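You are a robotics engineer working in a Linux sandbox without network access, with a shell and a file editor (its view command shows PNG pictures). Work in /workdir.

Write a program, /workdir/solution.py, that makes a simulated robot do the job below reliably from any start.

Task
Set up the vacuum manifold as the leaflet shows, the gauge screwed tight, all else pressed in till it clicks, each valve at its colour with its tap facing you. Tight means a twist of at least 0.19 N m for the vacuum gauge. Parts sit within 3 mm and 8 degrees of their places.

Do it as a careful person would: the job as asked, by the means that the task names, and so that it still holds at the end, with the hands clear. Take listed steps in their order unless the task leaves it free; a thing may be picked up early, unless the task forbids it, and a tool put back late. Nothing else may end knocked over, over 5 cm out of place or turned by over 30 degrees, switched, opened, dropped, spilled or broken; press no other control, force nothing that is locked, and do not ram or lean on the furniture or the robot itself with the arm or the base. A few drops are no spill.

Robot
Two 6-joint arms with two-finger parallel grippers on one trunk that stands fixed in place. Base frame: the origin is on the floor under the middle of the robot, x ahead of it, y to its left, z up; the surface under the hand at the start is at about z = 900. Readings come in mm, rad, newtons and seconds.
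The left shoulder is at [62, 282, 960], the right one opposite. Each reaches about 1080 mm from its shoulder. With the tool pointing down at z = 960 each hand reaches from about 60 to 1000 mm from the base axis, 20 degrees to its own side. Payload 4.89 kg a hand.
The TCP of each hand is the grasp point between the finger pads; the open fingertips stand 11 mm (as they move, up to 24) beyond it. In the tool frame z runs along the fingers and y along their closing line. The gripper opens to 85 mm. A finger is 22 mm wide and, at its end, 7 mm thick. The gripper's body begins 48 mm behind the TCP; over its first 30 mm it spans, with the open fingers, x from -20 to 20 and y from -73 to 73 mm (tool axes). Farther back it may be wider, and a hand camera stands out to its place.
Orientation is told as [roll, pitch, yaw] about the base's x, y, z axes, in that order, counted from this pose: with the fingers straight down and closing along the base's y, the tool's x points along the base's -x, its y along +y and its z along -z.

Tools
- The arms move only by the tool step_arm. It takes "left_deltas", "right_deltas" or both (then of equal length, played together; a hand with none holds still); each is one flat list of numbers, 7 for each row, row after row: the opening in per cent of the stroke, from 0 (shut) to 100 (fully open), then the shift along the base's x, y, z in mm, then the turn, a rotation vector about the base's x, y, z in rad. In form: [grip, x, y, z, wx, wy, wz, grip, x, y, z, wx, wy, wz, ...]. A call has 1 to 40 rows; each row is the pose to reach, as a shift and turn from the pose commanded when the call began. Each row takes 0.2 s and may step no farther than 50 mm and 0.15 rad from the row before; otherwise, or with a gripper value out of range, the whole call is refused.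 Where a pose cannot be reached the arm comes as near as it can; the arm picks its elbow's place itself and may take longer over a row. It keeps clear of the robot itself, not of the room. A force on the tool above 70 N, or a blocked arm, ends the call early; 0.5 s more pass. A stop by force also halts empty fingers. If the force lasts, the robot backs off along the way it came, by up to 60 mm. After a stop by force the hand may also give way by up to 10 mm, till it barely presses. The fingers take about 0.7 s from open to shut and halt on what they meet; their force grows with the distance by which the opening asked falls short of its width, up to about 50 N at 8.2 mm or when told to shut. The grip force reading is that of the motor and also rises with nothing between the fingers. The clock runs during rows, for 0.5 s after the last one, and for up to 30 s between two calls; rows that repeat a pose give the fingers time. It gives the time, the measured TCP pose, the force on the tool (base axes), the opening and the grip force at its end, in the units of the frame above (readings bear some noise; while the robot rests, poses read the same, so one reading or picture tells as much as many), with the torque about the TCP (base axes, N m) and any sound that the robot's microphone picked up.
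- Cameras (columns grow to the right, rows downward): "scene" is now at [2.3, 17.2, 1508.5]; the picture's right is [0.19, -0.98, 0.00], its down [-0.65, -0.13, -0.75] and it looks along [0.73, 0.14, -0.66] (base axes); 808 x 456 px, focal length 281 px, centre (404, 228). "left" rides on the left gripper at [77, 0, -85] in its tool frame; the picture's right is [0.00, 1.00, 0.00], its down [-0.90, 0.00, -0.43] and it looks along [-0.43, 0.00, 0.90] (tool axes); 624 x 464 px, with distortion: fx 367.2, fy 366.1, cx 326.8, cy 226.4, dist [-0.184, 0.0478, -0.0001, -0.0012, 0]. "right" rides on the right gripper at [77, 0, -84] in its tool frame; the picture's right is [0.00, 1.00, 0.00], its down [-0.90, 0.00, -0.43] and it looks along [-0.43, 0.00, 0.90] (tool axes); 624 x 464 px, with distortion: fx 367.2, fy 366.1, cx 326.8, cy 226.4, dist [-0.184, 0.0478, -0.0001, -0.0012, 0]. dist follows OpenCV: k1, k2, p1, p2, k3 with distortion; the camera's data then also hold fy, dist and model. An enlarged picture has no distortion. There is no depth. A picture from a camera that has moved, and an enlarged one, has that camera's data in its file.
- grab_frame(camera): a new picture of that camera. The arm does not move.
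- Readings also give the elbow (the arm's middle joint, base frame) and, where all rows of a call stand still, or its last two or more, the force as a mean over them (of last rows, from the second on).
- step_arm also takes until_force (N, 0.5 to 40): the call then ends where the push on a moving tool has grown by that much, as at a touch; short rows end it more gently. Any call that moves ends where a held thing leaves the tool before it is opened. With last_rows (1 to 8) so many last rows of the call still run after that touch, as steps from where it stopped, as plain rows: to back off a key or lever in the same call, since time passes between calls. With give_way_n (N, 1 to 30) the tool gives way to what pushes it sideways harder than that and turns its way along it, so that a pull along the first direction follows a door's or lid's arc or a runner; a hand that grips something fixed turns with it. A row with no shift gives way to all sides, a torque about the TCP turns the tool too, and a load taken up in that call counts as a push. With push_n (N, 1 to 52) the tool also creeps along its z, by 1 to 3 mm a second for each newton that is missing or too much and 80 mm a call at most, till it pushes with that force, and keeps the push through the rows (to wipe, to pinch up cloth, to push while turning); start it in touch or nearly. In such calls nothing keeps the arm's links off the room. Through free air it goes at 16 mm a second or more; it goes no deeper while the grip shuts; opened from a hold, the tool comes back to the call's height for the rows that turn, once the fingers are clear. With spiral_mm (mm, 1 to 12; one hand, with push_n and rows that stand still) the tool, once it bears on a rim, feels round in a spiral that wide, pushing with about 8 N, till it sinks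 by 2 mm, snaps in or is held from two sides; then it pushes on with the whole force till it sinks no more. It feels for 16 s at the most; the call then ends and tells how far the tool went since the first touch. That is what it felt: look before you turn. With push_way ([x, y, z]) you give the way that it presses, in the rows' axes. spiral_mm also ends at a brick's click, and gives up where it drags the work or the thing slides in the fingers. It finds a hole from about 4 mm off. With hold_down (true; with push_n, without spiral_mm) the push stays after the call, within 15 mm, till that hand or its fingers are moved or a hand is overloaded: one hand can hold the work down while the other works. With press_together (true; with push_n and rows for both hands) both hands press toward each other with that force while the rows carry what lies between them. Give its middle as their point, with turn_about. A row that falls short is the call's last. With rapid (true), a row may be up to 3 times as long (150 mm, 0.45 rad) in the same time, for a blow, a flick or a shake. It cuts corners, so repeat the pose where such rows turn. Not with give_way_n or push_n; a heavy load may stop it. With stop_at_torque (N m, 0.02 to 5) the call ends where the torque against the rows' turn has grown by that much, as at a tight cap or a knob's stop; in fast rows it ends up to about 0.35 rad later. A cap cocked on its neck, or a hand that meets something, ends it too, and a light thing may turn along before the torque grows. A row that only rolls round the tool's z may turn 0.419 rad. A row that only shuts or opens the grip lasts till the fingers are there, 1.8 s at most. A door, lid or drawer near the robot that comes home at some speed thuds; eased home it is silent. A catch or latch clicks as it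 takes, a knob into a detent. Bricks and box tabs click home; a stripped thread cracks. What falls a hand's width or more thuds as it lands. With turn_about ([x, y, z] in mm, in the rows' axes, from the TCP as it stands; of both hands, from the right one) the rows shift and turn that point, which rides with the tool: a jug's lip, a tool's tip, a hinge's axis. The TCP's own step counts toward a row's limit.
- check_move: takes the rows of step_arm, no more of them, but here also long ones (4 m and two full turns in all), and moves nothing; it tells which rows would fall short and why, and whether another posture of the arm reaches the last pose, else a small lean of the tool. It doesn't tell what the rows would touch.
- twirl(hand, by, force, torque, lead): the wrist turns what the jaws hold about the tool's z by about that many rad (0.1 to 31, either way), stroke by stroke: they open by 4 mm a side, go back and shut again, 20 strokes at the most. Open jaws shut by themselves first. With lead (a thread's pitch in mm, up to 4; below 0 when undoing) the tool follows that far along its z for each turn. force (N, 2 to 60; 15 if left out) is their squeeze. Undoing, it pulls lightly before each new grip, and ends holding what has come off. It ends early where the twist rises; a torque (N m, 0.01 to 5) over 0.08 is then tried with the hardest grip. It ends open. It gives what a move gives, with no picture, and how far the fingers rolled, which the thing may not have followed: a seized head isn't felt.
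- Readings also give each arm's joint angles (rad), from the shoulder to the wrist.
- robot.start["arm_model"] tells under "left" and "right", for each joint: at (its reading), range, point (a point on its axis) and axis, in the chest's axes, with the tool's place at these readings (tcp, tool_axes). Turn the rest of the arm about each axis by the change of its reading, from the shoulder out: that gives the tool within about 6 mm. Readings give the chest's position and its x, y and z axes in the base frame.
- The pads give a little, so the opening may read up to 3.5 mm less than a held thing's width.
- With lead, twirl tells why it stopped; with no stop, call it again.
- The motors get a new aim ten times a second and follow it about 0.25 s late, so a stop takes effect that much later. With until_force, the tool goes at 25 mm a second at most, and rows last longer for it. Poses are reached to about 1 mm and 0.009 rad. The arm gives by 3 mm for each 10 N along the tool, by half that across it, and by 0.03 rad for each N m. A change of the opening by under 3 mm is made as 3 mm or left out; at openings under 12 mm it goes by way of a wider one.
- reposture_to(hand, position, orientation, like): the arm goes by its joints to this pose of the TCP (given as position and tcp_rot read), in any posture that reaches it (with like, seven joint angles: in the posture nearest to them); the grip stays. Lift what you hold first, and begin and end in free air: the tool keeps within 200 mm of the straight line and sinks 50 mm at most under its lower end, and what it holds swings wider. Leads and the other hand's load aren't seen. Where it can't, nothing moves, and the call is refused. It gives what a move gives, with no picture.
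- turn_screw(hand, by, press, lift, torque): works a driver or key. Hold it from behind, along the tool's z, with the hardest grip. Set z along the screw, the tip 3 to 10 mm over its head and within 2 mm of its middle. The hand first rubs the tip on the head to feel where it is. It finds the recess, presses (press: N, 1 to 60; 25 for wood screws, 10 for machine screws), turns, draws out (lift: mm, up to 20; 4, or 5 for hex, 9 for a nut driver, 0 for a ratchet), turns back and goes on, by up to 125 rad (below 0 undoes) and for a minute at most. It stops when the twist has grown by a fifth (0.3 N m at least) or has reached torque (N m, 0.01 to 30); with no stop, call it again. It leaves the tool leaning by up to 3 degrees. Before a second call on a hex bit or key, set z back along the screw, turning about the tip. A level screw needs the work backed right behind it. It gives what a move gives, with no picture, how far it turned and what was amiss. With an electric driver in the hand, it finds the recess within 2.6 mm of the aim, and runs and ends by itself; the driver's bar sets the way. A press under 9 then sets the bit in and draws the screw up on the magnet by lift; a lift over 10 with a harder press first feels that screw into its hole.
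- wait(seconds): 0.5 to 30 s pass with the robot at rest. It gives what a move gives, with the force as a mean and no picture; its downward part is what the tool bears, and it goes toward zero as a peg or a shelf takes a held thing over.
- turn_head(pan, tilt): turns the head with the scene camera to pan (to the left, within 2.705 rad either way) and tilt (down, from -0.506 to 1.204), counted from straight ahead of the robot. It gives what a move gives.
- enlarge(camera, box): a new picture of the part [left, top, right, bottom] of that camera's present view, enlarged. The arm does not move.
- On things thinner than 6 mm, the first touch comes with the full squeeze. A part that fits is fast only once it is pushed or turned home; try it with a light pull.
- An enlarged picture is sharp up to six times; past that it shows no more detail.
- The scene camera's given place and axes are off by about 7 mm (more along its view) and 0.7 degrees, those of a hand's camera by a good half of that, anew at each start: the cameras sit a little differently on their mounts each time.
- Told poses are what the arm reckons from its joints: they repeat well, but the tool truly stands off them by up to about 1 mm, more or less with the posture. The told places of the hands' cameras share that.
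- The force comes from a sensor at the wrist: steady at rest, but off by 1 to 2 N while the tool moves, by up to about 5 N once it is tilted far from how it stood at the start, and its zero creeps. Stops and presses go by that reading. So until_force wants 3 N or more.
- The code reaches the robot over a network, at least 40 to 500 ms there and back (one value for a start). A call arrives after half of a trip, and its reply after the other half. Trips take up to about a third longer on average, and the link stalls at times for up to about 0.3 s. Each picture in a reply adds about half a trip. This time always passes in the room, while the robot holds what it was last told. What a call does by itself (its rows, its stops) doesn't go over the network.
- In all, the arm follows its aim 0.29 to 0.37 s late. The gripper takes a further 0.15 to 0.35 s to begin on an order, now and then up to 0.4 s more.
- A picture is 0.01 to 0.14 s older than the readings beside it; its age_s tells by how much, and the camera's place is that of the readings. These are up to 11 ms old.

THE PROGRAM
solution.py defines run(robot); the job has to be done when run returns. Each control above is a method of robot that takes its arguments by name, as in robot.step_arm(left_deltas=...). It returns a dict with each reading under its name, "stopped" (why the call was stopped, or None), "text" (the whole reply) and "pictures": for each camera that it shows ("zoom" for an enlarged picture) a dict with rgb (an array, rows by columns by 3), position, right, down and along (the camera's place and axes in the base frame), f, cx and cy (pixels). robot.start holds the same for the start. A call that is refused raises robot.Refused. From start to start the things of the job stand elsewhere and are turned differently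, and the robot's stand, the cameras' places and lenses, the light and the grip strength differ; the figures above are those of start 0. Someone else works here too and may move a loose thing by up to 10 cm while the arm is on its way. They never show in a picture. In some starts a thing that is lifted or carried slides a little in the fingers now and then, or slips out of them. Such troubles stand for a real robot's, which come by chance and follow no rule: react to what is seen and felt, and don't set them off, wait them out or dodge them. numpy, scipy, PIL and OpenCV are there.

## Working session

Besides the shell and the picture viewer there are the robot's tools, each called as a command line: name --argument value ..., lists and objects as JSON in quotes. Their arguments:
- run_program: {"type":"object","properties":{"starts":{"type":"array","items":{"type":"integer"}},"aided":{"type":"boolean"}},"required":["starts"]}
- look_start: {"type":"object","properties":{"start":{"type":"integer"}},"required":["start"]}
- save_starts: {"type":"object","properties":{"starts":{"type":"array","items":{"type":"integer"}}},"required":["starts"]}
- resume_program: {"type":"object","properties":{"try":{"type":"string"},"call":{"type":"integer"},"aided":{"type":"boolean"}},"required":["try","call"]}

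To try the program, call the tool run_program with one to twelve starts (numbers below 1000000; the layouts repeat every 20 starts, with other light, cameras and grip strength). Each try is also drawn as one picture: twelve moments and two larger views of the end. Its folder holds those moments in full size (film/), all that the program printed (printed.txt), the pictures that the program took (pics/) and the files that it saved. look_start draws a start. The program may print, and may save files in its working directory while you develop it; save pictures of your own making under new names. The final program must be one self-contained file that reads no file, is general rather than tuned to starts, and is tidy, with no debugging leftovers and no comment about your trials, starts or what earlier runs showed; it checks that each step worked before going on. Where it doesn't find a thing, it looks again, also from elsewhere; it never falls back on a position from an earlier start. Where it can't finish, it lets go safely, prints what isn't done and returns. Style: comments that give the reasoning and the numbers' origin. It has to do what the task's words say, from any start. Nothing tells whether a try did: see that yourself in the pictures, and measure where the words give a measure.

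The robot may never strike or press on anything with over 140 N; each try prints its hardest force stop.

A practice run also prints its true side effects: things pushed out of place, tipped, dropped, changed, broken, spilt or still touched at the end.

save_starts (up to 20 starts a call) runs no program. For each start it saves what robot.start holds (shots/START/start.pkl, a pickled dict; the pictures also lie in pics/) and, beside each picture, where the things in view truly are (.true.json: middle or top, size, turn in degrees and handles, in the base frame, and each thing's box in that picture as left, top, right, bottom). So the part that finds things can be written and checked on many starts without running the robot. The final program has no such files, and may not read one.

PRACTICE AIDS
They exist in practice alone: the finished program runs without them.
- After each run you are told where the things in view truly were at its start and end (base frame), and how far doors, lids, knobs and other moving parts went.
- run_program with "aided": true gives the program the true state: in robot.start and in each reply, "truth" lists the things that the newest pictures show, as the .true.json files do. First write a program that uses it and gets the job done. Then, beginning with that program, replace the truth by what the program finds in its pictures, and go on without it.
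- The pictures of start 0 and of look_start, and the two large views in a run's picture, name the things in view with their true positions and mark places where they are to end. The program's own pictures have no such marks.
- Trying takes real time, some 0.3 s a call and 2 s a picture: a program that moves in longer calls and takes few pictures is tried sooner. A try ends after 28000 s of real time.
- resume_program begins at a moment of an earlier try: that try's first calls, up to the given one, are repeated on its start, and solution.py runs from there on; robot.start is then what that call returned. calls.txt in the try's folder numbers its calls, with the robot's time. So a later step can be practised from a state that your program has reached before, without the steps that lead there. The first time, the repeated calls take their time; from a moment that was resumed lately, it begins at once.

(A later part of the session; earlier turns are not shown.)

```bash
cd /workdir && cat src/80_job.py
```

```text
# ---------------------------------------------------------------------------
# The job.
# ---------------------------------------------------------------------------
HOVER = 55  # how far back the hand stops for a last look
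ATTEMPTS = 9
TIGHT = 0.25  # N m: a third more than the job asks for, which covers the sensor's error
TOP_LEANS = np.radians((0, -10, 10, -20, 20, -30, 30, -38, 38, -45, 45))


def pinches(part, place):
    """Grasps of a lying part by its lower end alone, with the camera on the side of its
    top: they leave the top free for the other hand."""
    return [g for g in grasps(place, [part.pinch]) if g.tool[:3, 0] @ place[:3, 2] > 0.99]


def from_above(part, line, lean=0.0):
    """The tool's pose, in a part's frame, for a grasp round its top that closes along a line."""
    z = rot(lean * line) @ -Z
    point = (part.length - part.bite / 2) * Z
    return pose(axes_from(z, np.cross(line, z)), point - z * (fingertips(part.width) - part.bite / 2))


def attitudes(hand):
    """Poses of the tool, best first, from which the held part falls on its side as it is let
    go: its axis near level, and a valve rolled past the 35 degrees at which it would sit down
    on its tap."""
    def cost(tilt):
        tap, _, top = (hand.aim @ turn(tilt) @ hand.grasp)[2, :3]
        on_tap = hand.part in VALVES.values() and tap < -0.72 * math.sqrt(max(1 - top * top, 0.1))
        return norm(tilt) + 6 * max(abs(top) - 0.4, 0) + 2 * on_tap

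    tilts = [vec(x, y, 0) for x in (0, 0.85, -0.85) for y in (0, 0.5, -0.5, 0.9, -0.9, 1.2, -1.2)]
    return [hand.aim @ turn(tilt) for tilt in sorted(tilts, key=cost)]


class Job(Scout):
    def take(self, hand, part, place, ways, leeway=3.0):
        """Grasp a loose part by the best of the grasps that `ways` gives for its pose, once a
        look from right over it has borne that choice out."""
        bench = self.bench
        for look in range(4):
            grasp = best_grasp(hand, bench, part, place, ways(place))
            if not grasp:
                raise Trouble(f"the {hand.side} hand can't get at the {part.name}")
            hover, hand.opening = back(grasp.tool, HOVER), grasp.opening
            change = inv(hand.aim) @ hover
            with bench.trying(hand, grasp):
                if look and norm(change[:3, 3]) < 20 and norm(rotvec(change[:3, :3])) < 0.3:
                    self.close_in(hand, part, grasp, leeway)
                    bench.forget(part, place)
                    hand.part, hand.grasp = part, inv(hand.tool) @ place
                    return
                self.go(hand, hover)
            place = self.find_again(hand, part, place)
        raise Trouble(f"the {part.name} looks different each time")

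    def close_in(self, hand, part, grasp, leeway):
        """Feel the last way to a grasp, and shut.  A width within `leeway` of the planned one
        shows that the part hasn't turned."""
        hand.move(back(grasp.tool, HOVER - 10), stride=10)
        hand.approach(back(grasp.tool, 14))
        if hand.feel(grasp.tool):
            if norm(hand.aim[:3, 3] - grasp.tool[:3, 3]) > 2.5:
                hand.back_off(back(grasp.tool, HOVER))
                raise Trouble(f"the fingers met something beside the {part.name}")
            hand.move(back(hand.aim, 1))
        # Taken lengthwise or askew, a part may shoot out of a hard grip like a pip.
        hand.clasp(grasp.width if grasp.width > part.width else 0)
        if hand.empty or abs(hand.width - grasp.width) > leeway:
            self.let_go(hand, grasp.opening - hand.width)
            raise Trouble(f"the fingers didn't shut on the {part.name} as they should")

    def take_top(self, part, place, seat):
        """Grasp a standing part round its top; gives the hand, or None if neither can.
        At the far ports a wrist has to lean back toward its shoulder, so the part is taken
        with the least lean that will do at its seat, if possible with 6 mm of reach to spare
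        for the grasp's errors.  The gauge, to be twirled, allows no lean."""
        hands = (self.right, self.left) if part in RACKED_AT else (self.left, self.right)
        for hand, spare, lean in itertools.product(hands, (6, 0), [0.0] if part is GAUGE else TOP_LEANS):
            tools = [from_above(part, line, lean) for line in FLATS]
            if part in VALVES.values():
                tools = [T for T in tools if self.facing(hand, part, inv(T), seat, spare) is not None]
            elif self.facing(hand, part, inv(tools[0]), seat, spare) is None:
                continue

            def ways(T):
                return [Grasp(0, T @ tool, part.width) for tool in tools]

            if best_grasp(hand, self.bench, part, place, ways(place)):
                self.take(hand, part, place, ways)
                return hand
        return None

    def lift(self, hand):
        hand.move(up(hand.aim, 20), up(hand.aim, 60), stride=10)
        self.check_width(hand)
        return hand

    def let_go(self, hand, by=9):
        hand.grip(hand.width + by)
        hand.part = None
        self.draw_back(hand)

    def draw_back(self, hand):
        """Along the fingers till they are clear of the deepest hold, and then on as far as
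        a stretched arm can."""
        hand.move(back(hand.aim, COLUMN.bite + 5), within_reach(hand, back(hand.aim, HOVER)), stride=15)

    def lay_down(self, hand):
        """Lay the held part on the free bench in front of the tray, midway between the
        arms, on its side and turned so that the right wrist can pinch it."""
        bench, part = self.bench, hand.part
        table, things = bench.floor - TRAY_FLOOR, bench.obstacles(ground=False)
        points = np.r_[finger_points(hand.width, hand.width + 9), apply(hand.grasp, part.hull)]
        for attitude, y, yaw in itertools.product(attitudes(hand), (0, 80, -80),
                                                  (0, 0.8, -0.8, 1.6, -1.6, 2.4, -2.4)):
            tool = turn(yaw * Z) @ attitude
            spot = vec(apply(bench.tray, (-225, 0, 0))[0], y, 0)
            tool = shift((spot - part.middle(tool @ hand.grasp)) * (1, 1, 0)) @ tool
            tool = up(tool, table - apply(tool, points)[:, 2].min())
            place = tool @ hand.grasp
            # The part may roll a little as it is let go.
            next_tools = [upright(place[:3, 3], heading(-place[:3, 2]) + roll) for roll in (-0.3, 0, 0.3)]
            if (hand.chain.reaches(tool) and all(map(self.right.chain.reaches, next_tools))
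                    and clearance(things, apply(tool, points)).min() > 20
                    and arm_room(hand, tool, things + bench.ground()) > 15):
                self.go(hand, up(tool, 25))
                hand.feel(up(tool, 1.5))  # just clear: a push from the bench could unseat it
                self.let_go(hand)
                bench.note(part, place)
                self.face(hand, part.middle(place), CLOSE, heading(-hand.aim[:3, 0]))
                self.inspect(hand, part.middle(place), part)
                return
        raise Trouble(f"there is no free place for the {part.name}")

    def hand_over(self):
        """The right hand holds a part by its lower end; the left takes it round its top.
        Both lean by 45 degrees, so that the wrists and cameras stay apart."""
        giver, taker, part = self.right, self.left, self.right.part
        meeting = vec(apply(self.bench.tray, (-130, 0, 0))[0], 0, self.bench.floor + 170)
        self.go(giver, pose(axes_from(vec(0, 1, -1), vec(0, 1, 1)), meeting))
        self.check_load(giver)
        place = giver.tool @ giver.grasp
        line = unit(place[:3, :3].T @ giver.tool[:3, 1] * (1, 1, 0))
        if part in VALVES.values():
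            line = max(FLATS, key=lambda flat: flat @ line)
        tool = place @ from_above(part, line)
        taker.opening = part.width + 12
        travel(taker, back(tool, 110), self.bench)
        taker.move(back(tool, 25), stride=20)
        if taker.feel(tool):
            taker.back_off(back(tool, HOVER))
            raise Trouble(f"the left hand met the {part.name} too early")
        taker.grip(0)
        if abs(taker.width - part.width) > 2.5:
            self.let_go(taker, part.width + 12 - taker.width)
            raise Trouble(f"the left hand missed the {part.name}")
        taker.part, taker.grasp = part, inv(taker.tool) @ giver.tool @ giver.grasp
        self.let_go(giver, 22)

    def fetch(self, part, seat):
        """Get a part into a hand, held round its top, and give that hand.  A lying part is
        pinched and handed over; if it is hemmed in, it is first moved to the free bench."""
        bench = self.bench
        for moves in range(3):
            places = self.seek(part)[::-1 if moves else 1]  # after a move, that one first
            # The gauge and the columns are also taken by their tops where they stand askew.
            for place in places:
                stands = place[2, 2] > (0.5 if part in RACKED_AT else 0.8)
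                hand = stands and self.take_top(part, place, seat)
                if hand:
                    return self.lift(hand)
            for place in places:
                pinch = best_grasp(self.right, bench, part, place, pinches(part, place))
                if pinch and pinch.cost < (2.5 if moves else 1.1):
                    self.take(self.right, part, place, lambda T: pinches(part, T))
                    self.lift(self.right)
                    self.hand_over()
                    return self.left
            self.shift_one(part, places)
        raise Trouble(f"the {part.name} doesn't come to lie so that it can be pinched")

    def shift_one(self, part, places):
        """Move the part that is easiest to get at to the free bench.  The left hand has the
        edge, as most loose parts lie on its side."""
        options = []
        for (hand, handicap), place in itertools.product(((self.left, 0), (self.right, 0.4)), places):
            grasp = best_grasp(hand, self.bench, part, place, grasps(place, part.holds))
            if grasp:
                options.append((-grasp.cost - handicap, hand, place))
        if not options:
            raise Trouble(f"neither hand can get at the {part.name}")
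        _, hand, place = best_of(options)
        self.take(hand, part, place, lambda T: grasps(T, part.holds), leeway=np.inf)
        self.lay_down(self.lift(hand))

    def facing(self, hand, part, grasp, seat, spare=0):
        """The seat (manifold frame), turned as the part is to sit on it, or None if the
        hand can't get there.  A valve's tap faces the robot; the other parts are round,
        and go in whichever way leaves the fingers room."""
        bench, options = self.bench, []
        obstacles, points = bench.obstacles(), finger_points(part.width, part.width + 9)
        for yaw in [0.0] if part in VALVES.values() else YAWS:
            tool = bench.manifold @ seat @ turn(yaw * Z) @ inv(grasp)
            room = clearance(obstacles, apply(tool, points)).min()
            farther = shift(spare * hand.chain.outward(tool[:3, 3])) @ tool
            if room > 1.5 and all(map(hand.chain.reaches, (tool, farther, up(farther, TIP + 10)))):
                options.append((min(room, 6) - angle(tool[:3, 0], hand.aim[:3, 0]), seat @ turn(yaw * Z)))
        return best_of(options)[1]

    def line_up(self, hand, seat):
        """Hold the part over its seat, and look at both.  Gives the tool's pose with the
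        part home."""
        bench = self.bench
        self.check_width(hand)
        seat = self.facing(hand, hand.part, hand.grasp, seat)
        if seat is None:
            raise Trouble(f"the {hand.side} hand can't bring the {hand.part.name} to its place")
        self.go(hand, up(bench.manifold @ seat @ inv(hand.grasp), TIP + 10))
        self.check_load(hand)
        self.check_manifold(hand, apply(bench.manifold, seat[:3, 3]))
        return bench.manifold @ seat @ inv(hand.grasp)

    def enter(self, hand, home, went_in):
        """Feel the tip into its hole.  The chamfer takes it from about 1.5 mm off; else
        it is tried round about, first along the line of sight, where the doubt is most."""
        sight = heading((home @ hand.grasp)[:3, 3] - (home @ hand.mount)[:3, 3])
        rings = [(0, 0)] + [(1.5, a) for a in (180, 0, 90, 270)] + [(2.8, a) for a in range(0, 360, 60)]
        self.link.clicked = False
        for radius, degrees in rings:
            goal = shift(rot((sight + math.radians(degrees)) * Z) @ (radius * X)) @ home
            hand.move(up(goal, TIP + 3), stride=4)
            hand.feel(up(goal, -3), 6.0, 1.5)
            if went_in(hand, goal):
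                return
            hand.move(up(goal, TIP + 3), stride=4)
            self.check_width(hand)
        raise Trouble(f"the {hand.part.name} didn't go into its hole")

    def press_home(self, hand, home):
        """Press till it clicks, and tell whether the tip is in its hole.  The arm gives way
        like a spring, about 1.8 N for each mm, so each step adds some 6 N; a push fit takes
        45 N at most.  Under half of that a tight tip sinks by over 2 mm, one on the rim by
        under 1 mm.  The click may come a little short of home, so a light push is made firm
        after it.  A tool that gets past home is sliding along the part."""
        start, rest = hand.aim, hand.read("wrist_force")[2]
        for depth in np.arange(3.5, 45, 3.5):
            push, height = hand.read("wrist_force")[2] - rest, hand.tool[2, 3]
            on_rim = height > max(start[2, 3] - 1.5, home[2, 3] + TIP / 2)
            if push > (18 if self.link.clicked else 22 if on_rim else 50) or height < home[2, 3] - 3:
                break
            if hand.play([up(start, 1.75 - depth), up(start, -depth)])["stopped"]:
                break
        hand.move(up(hand.aim, hand.tool[2, 3] - hand.aim[2, 3]), stride=5)
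        return self.link.clicked or not on_rim

    def snap_in(self, hand, home):
        """Without a click the part has jammed, or has slid in the fingers.  A light pull
        tells whether it can be taken out, or has to be left standing for a fresh grasp."""
        part = hand.part
        self.enter(hand, home, self.press_home)
        if self.link.clicked:
            return self.let_go(hand)
        pressed = hand.aim
        if hand.feel(up(home, TIP + 3), stride=0.5):
            hand.move(pressed)
            self.let_go(hand)
        raise Trouble(f"the {part.name} sank without a click")

    def screw_tight(self, hand):
        """The thread has a pitch of 1 mm and runs freely for about three turns."""
        # If the gauge has slid in the fingers, they first move back onto its axis.
        middle = apply(hand.tool @ hand.grasp, (0, 0, GAUGE.length - GAUGE.bite / 2))
        centred = shift(middle - (GAUGE.length - GAUGE.bite / 2) * Z) @ from_above(
            GAUGE, unit(hand.tool[:3, 1] * (1, 1, 0)))
        if norm((centred - hand.tool)[:2, 3]) > 1.5 or angle(hand.tool[:3, 2], -Z) > 0.035:
            hand.grip(hand.width + 9)
            hand.move(centred, stride=3)
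        for _ in range(6):
            reply = self.link.call("twirl", hand=hand.side, by=2 * math.pi, force=20, torque=TIGHT, lead=1.0)
            hand.aim, hand.opening, hand.part = hand.tool, hand.width, None
            if "twist" in (reply["stopped"] or "") and self.nip_up(hand) > TIGHT:
                return self.draw_back(hand)
        raise Trouble("the gauge didn't come tight")

    def nip_up(self, hand):
        """Turn the gauge through the last 0.12 rad, in which its seal drags with 0.33 N m,
        up to its stop.  There each step adds some 0.15 N m.  Gives the most twist read."""
        start, opening, rest, twist = hand.aim, hand.opening, hand.read("torque")[2], 0.0
        hand.grip(0)
        for roll in np.arange(0.006, 0.18, 0.006):
            reply = hand.play([start @ turn(roll * Z)] * 2)
            twist = max(twist, hand.read("torque")[2] - rest)
            if twist > 0.44 or reply["stopped"]:
                break
        hand.grip(opening)
        return twist

    def fit_part(self, part, seat):
        """Bring a part to its seat and fasten it there.  Gives the hand that did it."""
        hand = next((hand for hand in (self.left, self.right) if hand.part is part), None)
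        hand = hand or self.fetch(part, seat)
        home = self.line_up(hand, seat)
        if part is GAUGE:
            # Its thread meets the boss's 4 mm above home; the rim is at 9 mm.
            self.enter(hand, home, lambda hand, goal: hand.aim[2, 3] - goal[2, 3] < 6.5)
            self.screw_tight(hand)
        else:
            self.snap_in(hand, home)
        return hand

    def finish(self, part, seat, place):
        """Fasten a part that stands on its seat already.  It isn't lifted, as it may hold
        fast and take the manifold along; for the same reason it needn't click again."""
        self.bench.note(part, place)
        hand = self.take_top(part, place, seat)
        if not hand:
            raise Trouble(f"neither hand can get at the {part.name} on its seat")
        if part is GAUGE:
            self.screw_tight(hand)
            return hand
        place = hand.aim @ hand.grasp
        error = inv(place) @ self.bench.manifold @ seat
        if part in VALVES.values():
            hand.move(place @ turn(heading(error[:3, 0]) * Z) @ inv(hand.grasp))
        self.link.clicked = False
        self.press_home(hand, hand.aim)
        self.let_go(hand)
        return hand

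    def get_ready(self, attempt):
        if attempt:
            self.feel_hands()
        self.find_tray()
        self.set_up(self.right)
        self.find_rack()
        self.set_up(self.left)
        self.find_leaflet()
        self.find_holder()

    def feel_hands(self):
        """After a mishap: where the hands are, and whether they still hold anything."""
        for hand in (self.left, self.right):
            hand.aim = hand.tool
            if hand.part:
                hand.grip(0 if hand.empty else hand.opening)
                if hand.empty:
                    hand.part = None

    def recover(self, part, seat, keep):
        """Look at everything afresh, as things may have been moved or dropped, and lay down
        what the hands hold; with `keep`, a part that is held round its top stays in the hand.
        Gives the part's pose if it stands on its seat."""
        bench = self.bench
        self.feel_hands()
        lowest = min(self.left.aim, self.right.aim, key=lambda T: T[2, 3])  # the one that was at work
        self.find_manifold(self.right if self.left.part else self.left)
        if not (self.left.part or self.right.part):
            hand = self.right if part in RACKED_AT else self.left
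            standing = next(self.watch_seat(hand, part, seat, SIDES), None)
            if standing is not None:
                return standing
        self.find_rack()
        self.find_holder()
        self.hunt(part, self.unplaced(part), [apply(inv(bench.tray), lowest[:3, 3]) * (1, 1, 0), *OUTLOOKS])
        for hand in (self.left, self.right):
            if hand.part and not (keep and hand.grasp[2, 2] < -0.6):
                self.lay_down(hand)
        return None

    def do_step(self, name, part, seat, attempt):
        standing = self.recover(part, seat, keep=attempt % 2) if attempt else None
        hand = self.fit_part(part, seat) if standing is None else self.finish(part, seat, standing)
        self.bench.fitted[name] = part, seat
        if self.sits_wrong(hand, part, seat):
            if standing is None:
                del self.bench.fitted[name]
                raise Trouble("it doesn't sit as it should")
            print(f"Not done: {name} still sits wrong, and more force would only do harm.")

    def clear_hands(self):
        """Lay down whatever is still held, and take both hands away."""
        self.feel_hands()
        for hand in (self.left, self.right):
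            if hand.part:
                with contextlib.suppress(Trouble):
                    self.lay_down(hand)
        for hand in (self.left, self.right):
            with contextlib.suppress(Trouble):
                self.park(hand)


def steps():
    """(name, part, seat) in the leaflet's order.  The columns go on from the far port,
    so that the leaning hand is always over valves that are still bare."""
    ports = list(enumerate(zip(PORT_COLOURS, PORTS), 1))
    yield "the gauge", GAUGE, shift(BOSS)
    yield from ((f"the stopper in port {n}", STOPPER, shift(p)) for n, (c, p) in ports if c == "black")
    yield from ((f"the valve in port {n}", VALVES[c], shift(p) @ turn(math.pi * Z))
                for n, (c, p) in ports if c != "black")
    yield from ((f"the column on valve {n}", COLUMN, up(shift(p), VALVES[c].length))
                for n, (c, p) in ports if c != "black")


def persist(name, action, *arguments):
    """Repeat an action, which is told the attempt's number, till it goes through."""
    for attempt in range(ATTEMPTS):
        try:
            return action(*arguments, attempt)
        except Trouble as trouble:
            print(f"With {name}: {trouble}.")
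    raise Trouble(f"{name} went wrong {ATTEMPTS} times")


def run(robot):
    job = Job(robot)
    try:
        persist("the first look round", job.get_ready)
        for name, part, seat in steps():
            persist(name, job.do_step, name, part, seat)
    except Trouble as trouble:
        missing = [name for name, _, _ in steps() if name not in job.bench.fitted]
        print(f"Stopped, as {trouble}.  Not done: {', '.join(missing)}.")
    job.clear_hands()
```

```bash
cd /workdir && cat src/70_scout.py; cat dev/wrap.py dev/x9.py
```

```text
# ---------------------------------------------------------------------------
# Finding things, and finding them again.
# ---------------------------------------------------------------------------
SMALL_TURNS = np.radians(np.arange(-12, 13, 4))
SIDES = (0.0, -0.9, 0.9)  # yaws to look from, one after the other
# Four pictures cover the tray and the bench in front of it; these are their middles.
OUTLOOKS = ((40, 0, 0), (40, 330, 0), (-190, 0, 0), (40, -300, 0))


class Scout:
    """The two hands as eyes.  One works at a time, while the other waits aside."""

    def __init__(self, robot):
        self.link, self.bench = Link(robot), Bench()
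        self.left, self.right = Hand(self.link, "left"), Hand(self.link, "right")

    def park(self, hand):
        if self.bench.tray is None:
            hand.move(hand.parking)
        elif norm(hand.aim[:3, 3] - hand.parking[:3, 3]) > 5:
            travel(hand, hand.parking, self.bench)

    def go(self, hand, goal):
        self.park(self.right if hand is self.left else self.left)
        travel(hand, goal, self.bench)

    def face(self, hand, point, distance, yaw=0.0, lean=0.0):
        if not hand.part:
            hand.opening = STROKE  # open fingers hide the least
        self.go(hand, vantage(hand, self.bench, point, distance, yaw, lean))

    def look(self, hand, at=None, span=None):
        """A view that knows what stands in the way of loose parts."""
        view = hand.look(at, span)
        view.screens += self.bench.screens()
        return view

    def find_tray(self):
        """Search the head's picture for the tray, over all of the bench in reach."""
        picture = self.link.start["pictures"]["scene"]
        for pan in (0.0, 0.3, -0.3, None):
            camera = pose(axes_from(vec(*picture["along"]), vec(*picture["right"])), picture["position"])
            view = View(picture, camera, bench_white(picture["rgb"]))
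            score, tray = find_level(view, TRAY, level(750, 0, BENCH_HEIGHT + TRAY_FLOOR), (250, 280),
                                     SMALL_TURNS, 8)
            # This camera is coarse, and the arms hide some of the rim.
            if score > 0.3:
                self.bench.tray = level(*tray[:3, 3], heading(tray[:3, 0]))
                return
            if pan is not None:
                self.park(self.left)
                self.park(self.right)
                self.link.call("turn_head", pan=pan, tilt=0.7)
                picture = self.link.call("grab_frame", camera="scene")["pictures"]["scene"]
        raise Trouble("the tray wasn't found")

    def locate(self, hand, name, shapes, near, reach, span, height_mm=0.5):
        """Find a fixture near a pose on the tray: first in a whole picture, then in an
        enlarged one.  Gives its pose and both views."""
        for yaw in SIDES:
            self.face(hand, near[:3, 3], 360, yaw)
            wide = hand.look()
            wide.white = hand.white = bench_white(wide.rgb)
            _, place = find_level(wide, shapes, near, reach, SMALL_TURNS, 3, height_mm)
            close = hand.look(place[:3, 3], span)
            score, place = refine(close, shapes, place, on_surface(3, 0.02, height_mm), 2.5, gap=1.5)
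            if score > GOOD_FIT:
                return place, wide, close
        raise Trouble(f"the {name} wasn't found")

    def find_manifold(self, hand):
        bench = self.bench
        bench.manifold, _, far = self.locate(hand, "manifold", bench.assembly(),
                                             up(bench.tray, MANIFOLD_HEIGHT), (120, 150), 360, 4.0)
        return far

    def set_up(self, hand):
        """Calibrate a hand's camera; the manifold's height gives the tray's."""
        bench = self.bench
        for _ in range(3):
            self.park(hand)
            hand.see_pads()
            far = self.find_manifold(hand)
            self.face(hand, apply(bench.manifold, (0, -25, 0)), CLOSE)
            score, manifold = hand.calibrate([far, hand.look()], bench.manifold)
            if score > GOOD_FIT:
                bench.manifold, bench.tray[2, 3] = manifold, manifold[2, 3] - MANIFOLD_HEIGHT
                return
        raise Trouble(f"the {hand.side} camera couldn't be calibrated")

    def fit_tray(self, view):
        score, tray = find_level(view, TRAY, self.bench.tray, (45, 45), np.radians((-3, 0, 3)), 2.5, 0.1)
        if score > GOOD_FIT:
            self.bench.tray = tray

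    def find_rack(self):
        """The rack stands in the right half of the tray, with the gauge and the columns."""
        bench = self.bench
        rack, wide, close = self.locate(self.right, "rack", RACK, bench.tray @ shift(0, -280, 0),
                                        (120, 150), 230)
        self.fit_tray(wide)
        bench.loose = [(part, T) for part, T in bench.loose if not bench.in_rack(part, T)]
        bench.rack = rack
        close.screens.append((rack, RACK))
        bench.loose += [(part, T) for part in RACKED_AT for score, T in find_racked(close, part, rack)
                        if score > part.least]
        for hole in COLUMN_HOLES:
            if all(norm((rack @ hole - T)[:2, 3]) > 12 for _, T in bench.racked()):
                score, place = find_wedged(close, rack @ hole)
                if score > COLUMN.least:
                    bench.note(COLUMN, place)

    def find_leaflet(self):
        """It stands beyond the tray's left end, where the left forearm may meet it."""
        bench = self.bench
        near = bench.tray @ shift(0, 480, -TRAY_FLOOR)
        for yaw in (0.7, 1.1):
            self.face(self.left, apply(near, (80, 80, 100)), 560, yaw, 0.45)
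            score, place = find_level(self.left.look(), LEAFLET, near, (240, 100),
                                      np.radians(np.arange(-10, 31, 2.5)), 5)
            if score > 0.3:
                bench.leaflet = place
                return

    def find_holder(self):
        """The holder lies in the left half of the tray, with most loose parts about it."""
        bench = self.bench
        bench.holder, wide, _ = self.locate(self.left, "holder", HOLDER, bench.tray @ shift(0, 280, 0),
                                            (120, 150), 230)
        self.fit_tray(wide)
        wide.screens += bench.screens()
        self.survey(self.left, wide)

    def unplaced(self, part):
        """How many parts of this kind are neither fitted nor held."""
        placed = [p for p, _ in self.bench.fitted.values()] + [self.left.part, self.right.part]
        return KIT[part] - placed.count(part)

    def wanted(self, sought):
        """The kinds of parts to look out for.  The gauge and the columns are hard to tell
        from other things, and are only looked for by name."""
        return [part for part in KIT if self.unplaced(part) and (part is sought or part not in RACKED_AT)]

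    def survey(self, hand, wide, sought=None):
        """Enlarge each patch of a telling colour that no known part accounts for.  Gives
        the doubtful finds of the sought part, best first."""
        bench, enlarged, doubts = self.bench, [], []
        for part in self.wanted(sought):
            for pixel in bench.sightings(wide, part):
                point = wide.at_height(pixel, bench.floor + 12)
                if not bench.known(wide, part, pixel) and all(norm(point - p) > 15 for p in enlarged):
                    doubts += self.inspect(hand, point, part)
                    enlarged.append(point)
        return [place for _, place, part in sorted(doubts, key=lambda entry: -entry[0]) if part is sought]

    def inspect(self, hand, point, sought):
        """Bring up to date what is known of the parts in a close-up about a point.  Gives
        (agreement, pose, part) of the finds that are too faint to go by."""
        bench = self.bench
        view = self.look(hand, point, 160 if sought in RACKED_AT else 120)
        kinds = self.wanted(sought)
        expected = [(part, T) for part, T in bench.loose if part in kinds and bench.plausible(view, part, T)]
        found = [(*bench.settle(view, part, T), part) for part, T in expected]
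        for part, T in expected:
            bench.forget(part, T)
        for score, place, part in found:
            if score > part.sure:
                bench.note(part, place)
        found += [(*bench.spot(view, part, pixel), part) for part in kinds
                  for pixel in bench.sightings(view, part) if not bench.known(view, part, pixel)]
        doubts = []
        for score, place, part in sorted(found, key=lambda entry: entry[0]):
            if score > 0.6 * part.least:
                if bench.believes(view, part, place, score):
                    bench.note(part, place)
                else:
                    doubts.append((score, place, part))
        return doubts

    def nearer(self, point):
        return self.left if apply(inv(self.bench.tray), point)[1] > -20 else self.right

    def hunt(self, part, count, outlooks, yaws=(0.0,)):
        """Look over the bench till so many loose parts of this kind are known.  In dim
        light a part and a shadow look alike from afar, so the camera goes close."""
        bench = self.bench
        for yaw, outlook in itertools.product(yaws, apply(bench.tray, outlooks)):
            doubts = []
            if len(bench.places(part)) < count:
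                with contextlib.suppress(Trouble):  # there are other places to look from
                    hand = self.nearer(outlook)
                    self.face(hand, outlook, 330, yaw)
                    doubts = self.survey(hand, self.look(hand), part)
            for point in map(part.middle, doubts[:2]):
                if len(bench.places(part)) < count:
                    with contextlib.suppress(Trouble):
                        self.face(self.nearer(point), point, CLOSE, yaw)
                        self.inspect(self.nearer(point), point, part)

    def seek(self, part):
        """The places of the loose parts of this kind.  If none is known, look all over the
        bench, then from other sides, for what hides behind the holder or the manifold."""
        if part in RACKED_AT and not self.bench.places(part):
            self.find_rack()
        self.hunt(part, 1, OUTLOOKS, (0.0, -1.4, 1.4))
        if not self.bench.places(part):
            raise Trouble(f"no {part.name} was found")
        return self.bench.places(part)

    def find_again(self, hand, part, place):
        """Look at a loose part from close by; it may have been moved."""
        bench = self.bench
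        if bench.in_rack(part, place) or bench.on_manifold(place):
            view = self.look(hand, apply(place, (0, 0, part.length)), 110)
            score, found = fit_standing(view, part, place)
            bench.forget(part, place)
            if score > part.least:
                bench.note(part, found)
        else:
            self.inspect(hand, part.middle(place), part)
        for found in bench.places(part):
            if norm(part.middle(found) - part.middle(place)) < 25:
                return found
        bench.phantoms.append((part, place))
        raise Trouble(f"the {part.name} isn't where it was")

    def check_manifold(self, hand, point):
        """Fit the manifold afresh in this hand's own view, from close by: the errors of
        the arm and the camera then drop out between the held part and its port."""
        bench = self.bench
        view = hand.look(point, 190)
        view.screens += [(bench.manifold @ T, part.shapes) for part, T in bench.fitted.values()]
        if hand.part:
            view.screens.append((hand.tool @ hand.grasp, hand.part.shapes))
        score, found = refine(view, bench.assembly(), bench.manifold, on_surface(2, 0.003, 0.7), 2.5, gap=0.7)
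        if score < GOOD_FIT:
            raise Trouble("the manifold isn't where it was")
        bench.manifold = found

    def check_width(self, hand):
        if hand.empty:
            part, hand.part = hand.part, None
            raise Trouble(f"the {part.name} slipped from the {hand.side} hand")

    def check_load(self, hand):
        """Fit the held part in the hand's own view: it shifts as the fingers shut, and
        it may slide later.  Whatever it does, its axis stays midway between the pads."""
        self.check_width(hand)
        part, tool = hand.part, hand.tool
        guess = tool @ hand.grasp
        view = hand.look(part.middle(guess), part.length + 50)
        score, found = refine(view, part.shapes, guess, vec(2, 2, 2, 0.05, 0.05, 0.05), 3, gap=0.6,
                              belief=lambda T: apply(inv(tool) @ T, (0 * Z, 30 * Z))[:, 1] / 0.3)
        if score < 0.35:  # lower than GOOD_FIT, as the pads hide the clearest edges
            raise Trouble(f"the {part.name} doesn't sit as it should in the {hand.side} hand")
        # One picture tells the distance only to about 1.5 mm.  The grasp told it to
        # about 0.6 mm, unless the part has plainly moved since.
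        sight = unit(part.middle(found) - view.camera[:3, 3])
        moved = part.middle(found) - part.middle(guess)
        doubt = 0.6 + norm(np.cross(moved, sight))
        hand.grasp = inv(tool) @ shift(-sight * (moved @ sight) * 1.5 ** 2 / (1.5 ** 2 + doubt ** 2)) @ found

    def watch_seat(self, hand, part, seat, sides):
        """For each of these sides (None is where the hand is), the pose of a part that stands
        on a seat, or None.  The hole fixes it sideways, so one picture tells height and turn."""
        bench = self.bench
        for side in sides:
            try:
                if side is not None:
                    self.face(hand, part.middle(bench.manifold @ seat), CLOSE, side)
                self.check_manifold(hand, apply(bench.manifold, seat[:3, 3]))
            except Trouble:
                continue
            home = bench.manifold @ seat
            view = hand.look(part.middle(home), part.length + 60)
            poses = [home @ turn(yaw * Z) for yaw in (YAWS if part in VALVES.values() else [0])]
            guesses = [T for _, T in search(view, part.shapes, poses, np.outer(np.arange(TIP + 1), Z), 1)]
            slack = vec(0.3, 0.3, 2, 0.01, 0.01, 0.1)
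            score, found = best_of(refine(view, part.shapes, T, slack, 2.5, gap=0.7)
                                   for T in [home] + guesses[:1])
            yield found if score > part.least else None

    def sits_wrong(self, hand, part, seat):
        """Whether pictures show a fitted part standing proud or turned; one good view clears
        it.  A part that is home reads up to 3 mm high, a valve that isn't about 7 mm."""
        wrong = False
        for found in self.watch_seat(hand, part, seat, (None, *SIDES)):
            if found is not None:
                error = inv(self.bench.manifold @ seat) @ found
                wrong = error[2, 3] > 3.5 or part in VALVES.values() and abs(heading(error[:3, 0])) > 0.11
                if not wrong:
                    break
        return wrong
# ---- development wrapper (not part of the solution) ----
import pickle,time,traceback,sys
np.set_printoptions(precision=2,suppress=True,linewidth=200)
LOG=dict(views=[],fits=[]); N=[0]; DEPTH=[0]; JOB=[None]
def say(*a): print(f"{N[0]:3d} {JOB[0].link.readings['time_s']:6.1f}"+' '*DEPTH[0],*a,flush=True)
_call=Link.call
def call(self,name,**k):
    r=_call(self,name,**k); N[0]+=1
    if r.get('stopped') or 'heard' in r['text']:
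        h='left' if 'left_deltas' in k or k.get('hand')=='left' else 'right'
        say('  .',name,h,(r.get('stopped') or '').replace('the force on the tool changed by as much as was asked','touch')[:75].replace('; the commanded pose is',''),[l for l in r['text'].split('\n') if 'heard' in l],r[h+'_position'],r[h+'_wrist_force'])
    return r
Link.call=call
_look=Hand.look
def look(self,at=None,span=None):
    v=_look(self,at,span); v.n=N[0]; LOG['views'].append(dict(n=v.n,side=self.side,tool=v.tool,camera=v.camera,white=v.white,width=self.width,truth=self.link.readings.get('truth'))); return v
Hand.look=look
def nameof(shapes):
    for k,p in [(p.name,p.shapes) for p in [*VALVES.values(),STOPPER,COLUMN,GAUGE]]+[('manifold',MANIFOLD),('tray',TRAY),('holder',HOLDER),('rack',RACK),('leaflet',LEAFLET)]:
        if p is shapes or p[0] is shapes[0] and len(p)<len(shapes): return k
_refine=refine
def refine(view,shapes,guess,*a,**k):
    s,T=_refine(view,shapes,guess,*a,**k)
    who=sys._getframe(1).f_code.co_name
    LOG['fits'].append(dict(n=getattr(view,'n',0),name=nameof(shapes),score=s,T=T,guess=guess,who=who,camera=view.camera,screens=[(P,[dict(t=type(x).__name__,**x.__dict__) if isinstance(x,Block) else None for x in sh]) for P,sh in view.screens]))
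    if who not in ('settle','find_racked') and not (who=='<genexpr>' and nameof(shapes) in ('tray','rack','holder','leaflet','manifold',None)):
        say('  fit',who,nameof(shapes),f'{s:.2f}',T[:3,3],'d',T[:3,3]-guess[:3,3],np.degrees(rotvec(T[:3,:3]@guess[:3,:3].T)).round(1))
    return s,T
def traced(cls,name,show=None):
    f=getattr(cls,name)
    def g(self,*a,**k):
        say(name,*[getattr(x,'side',getattr(x,'name',x if isinstance(x,(str,int)) else '')) for x in a]); DEPTH[0]+=1
        try: r=f(self,*a,**k)
        except Trouble as e:
            if not getattr(e,'said',0): say('!!',e); e.said=1
            raise
        finally: DEPTH[0]-=1
        if show: show(self,r,*a)
        return r
    setattr(cls,name,g)
def desc(p,T): return f"{p.name[:3]}{np.round(p.middle(T)).astype(int)}t{math.degrees(angle(T[:3,2],Z)):.0f}"
for n_ in 'set_up find_rack find_holder seek take take_top finish sits_wrong lay_down hand_over fetch line_up find_manifold enter press_home screw_tight take_racked recover fit_part'.split():
    if hasattr(Job,n_): traced(Job,n_)
traced(Job,'find_leaflet',lambda s,r:say('  leaflet',None if s.bench.leaflet is None else (s.bench.leaflet[:3,3],round(math.degrees(heading(s.bench.leaflet[:3,0])),1))))
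_spot=Bench.spot
def spot(self,view,part,pixel):
    s,T=_spot(self,view,part,pixel); s>0.3 and say('  spot',f'{s:.2f}',desc(part,T)); return s,T
Bench.spot=spot
_cal=Hand.calibrate
def cal(self,views,m):
    r=_cal(self,views,m); d=inv(MOUNT)@self.mount; say('  cal',f'{r[0]:.2f}',d[:3,3],np.degrees(rotvec(d[:3,:3])),r[1][:3,3]); return r
Hand.calibrate=cal
_bg=best_grasp
def best_grasp(hand,bench,part,place,c):
    t=time.process_time(); g=_bg(hand,bench,part,place,c)
    say('  grasp',hand.side,None if not g else f"c{g.cost:.2f} w{g.width} lean{math.degrees(angle(g.tool[:3,2],-Z)):.0f} yaw{math.degrees(heading(-g.tool[:3,0])):.0f} {g.tool[:3,3]}",f'{time.process_time()-t:.1f}s'); return g
_gr=Hand.grip
def gr(self,o):
    _gr(self,o); o==0 and say('  shut',self.side,self.width,self.read('gripper_force'),self.read('wrist_force'))
Hand.grip=gr
_cl=Scout.check_load
def cl(self,hand):
    _cl(self,hand); say('  load',f'w{hand.width}',hand.grasp[:3,3],'axis',hand.grasp[:3,2],'tap',hand.grasp[:3,0])
Scout.check_load=cl
_fp=Job.do_step
def fp(self,name,part,seat,attempt):
    dump(self,f's{N[0]}.pkl'); say('STEP',name,attempt,[desc(*e) for e in self.bench.loose]); _fp(self,name,part,seat,attempt)
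Job.do_step=fp
_en=Job.enter
def en(self,hand,home,*a):
    say('  home',home[:3,3]); r=_en(self,hand,home,*a); say('  entered',hand.tool[:3,3]-home[:3,3],hand.read('wrist_force')); self._home=home; return r
Job.enter=en
_ph=Job.press_home
def ph(self,hand,home):
    P=[]; pl=hand.play
    def play(*a,**k):
        r=pl(*a,**k); P.append(f"{hand.tool[2,3]-home[2,3]:.1f}:{hand.read('wrist_force')[2]:.0f}"+'*'*('heard' in r['text'])+'!'*bool(r['stopped'])); return r
    hand.play=play
    try: return _ph(self,hand,home)
    finally: del hand.play; say('  press',hand.part and hand.part.name,*P)
Job.press_home=ph
traced(Job,'nip_up',lambda s,r,h:say('  twist',round(r,2),h.tool[:3,3]))
PARTS={p.name:p for p in [*VALVES.values(),STOPPER,COLUMN,GAUGE]}
def dump(job,name='state.pkl'):
    b=job.bench
    pickle.dump(dict(start={k:(v if k!='pictures' else {c:dict(p,rgb=np.ones(p['rgb'].shape,np.uint8)*200 if 0 else p['rgb'][::1] if c!='scene' else None) for c,p in v.items()}) for k,v in job.link.start.items() if k!='truth'},n=N[0],bench={k:getattr(b,k) for k in 'tray manifold holder rack leaflet'.split()},loose=[(p.name,T) for p,T in b.loose],fitted={k:(p.name,T) for k,(p,T) in b.fitted.items()},
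        hands={h.side:dict(mount=h.mount,white=h.white,aim=h.aim,opening=h.opening,part=h.part and h.part.name,grasp=h.grasp) for h in (job.left,job.right)}),open(name,'wb'))
def restore(robot,path):
    d=pickle.load(open(path,'rb')); now=robot.start
    class R_:
        start=d['start']
        def __getattr__(s,k): return getattr(robot,k)
    job=Job(R_()); job.link.readings.update(now); JOB[0]=job; N[0]=d['n']; job.bench.__dict__.update(d['bench'])
    job.bench.loose=[(PARTS[n],T) for n,T in d['loose']]; job.bench.fitted={k:(PARTS[n],T) for k,(n,T) in d['fitted'].items()}
    for h in (job.left,job.right): h.__dict__.update(d['hands'][h.side]); h.part=PARTS.get(h.part)
    return job
_init=Scout.__init__
def init(self,robot): _init(self,robot); JOB[0]=self
Scout.__init__=init
_run=run
def main(robot): _run(robot)
def run(robot):
    out=sys.stdout; sys.stdout=open('log.txt','w')
    try: main(robot)
    except Exception: traceback.print_exc(file=sys.stdout)
    pickle.dump(LOG,open('dbg.pkl','wb')); sys.stdout.close(); sys.stdout=out
    L=open('log.txt').read().split('\n'); print('\n'.join([l[:120] for l in L if '!!' in l or 'Error' in l or 'Not done' in l][-7:])); print('cpu',round(time.process_time()))
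_mv=Hand.move
def mv(self,*stops,**k):
    try: return _mv(self,*stops,**k)
    except Trouble as e:
        if 'short' in str(e): say('  SHORT goal',stops[-1][:3,3],stops[-1][:3,2],'at',self.tool[:3,3],'joints',self.read('joint angles'),'model',self.chain.solve(stops[-1]),self.link.readings['text'][:300].replace('\n',' | '))
        raise
Hand.move=mv
# fault injection in a whole job: my own fingers open while lifting or carrying
ARM=[None]; _c2=Link.call
def c2(self,name,**k):
    if ARM[0] and name=='step_arm':
        part,where,frac=ARM[0]
        for h in (JOB[0].left,JOB[0].right):
            r=k.get(h.side+'_deltas')
            if r and h.part is part and (r[-4]>50 and norm(vec(*r[-6:-4]))<1 if where=='lift' else norm(vec(*r[-6:-4]))>90):
                n=len(r)//7; i0=max(int(n*frac)-2,0) if where=='carry' else 3
                for i in range(i0,n): r[7*i]=min(100,100*(h.width+14)/STROKE)
                del r[7*(i0+4):]
                ARM[0]=None; _c2(self,name,**k); rep=_c2(self,'wait',seconds=1.0); rep['stopped']='INJECTED'; say('INJECT',part.name,where,h.tool[:3,3]); return rep
    return _c2(self,name,**k)
Link.call=c2
def main(robot):
    j=Job(robot); rng=np.random.default_rng(int(robot.start['pictures']['left']['rgb'].sum())%1000)
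    persist('look',j.get_ready)
    for name,part,seat in steps():
        if name in DROPS: ARM[0]=part,rng.choice(['lift','carry','carry']),rng.uniform(.2,.95)
        try: persist(name,j.do_step,name,part,seat)
        except Trouble as t:
            print('Not done',name)
            if part is COLUMN: break
            j.clear_hands()
    j.clear_hands()
DROPS=('the gauge','the column on valve 4')
```

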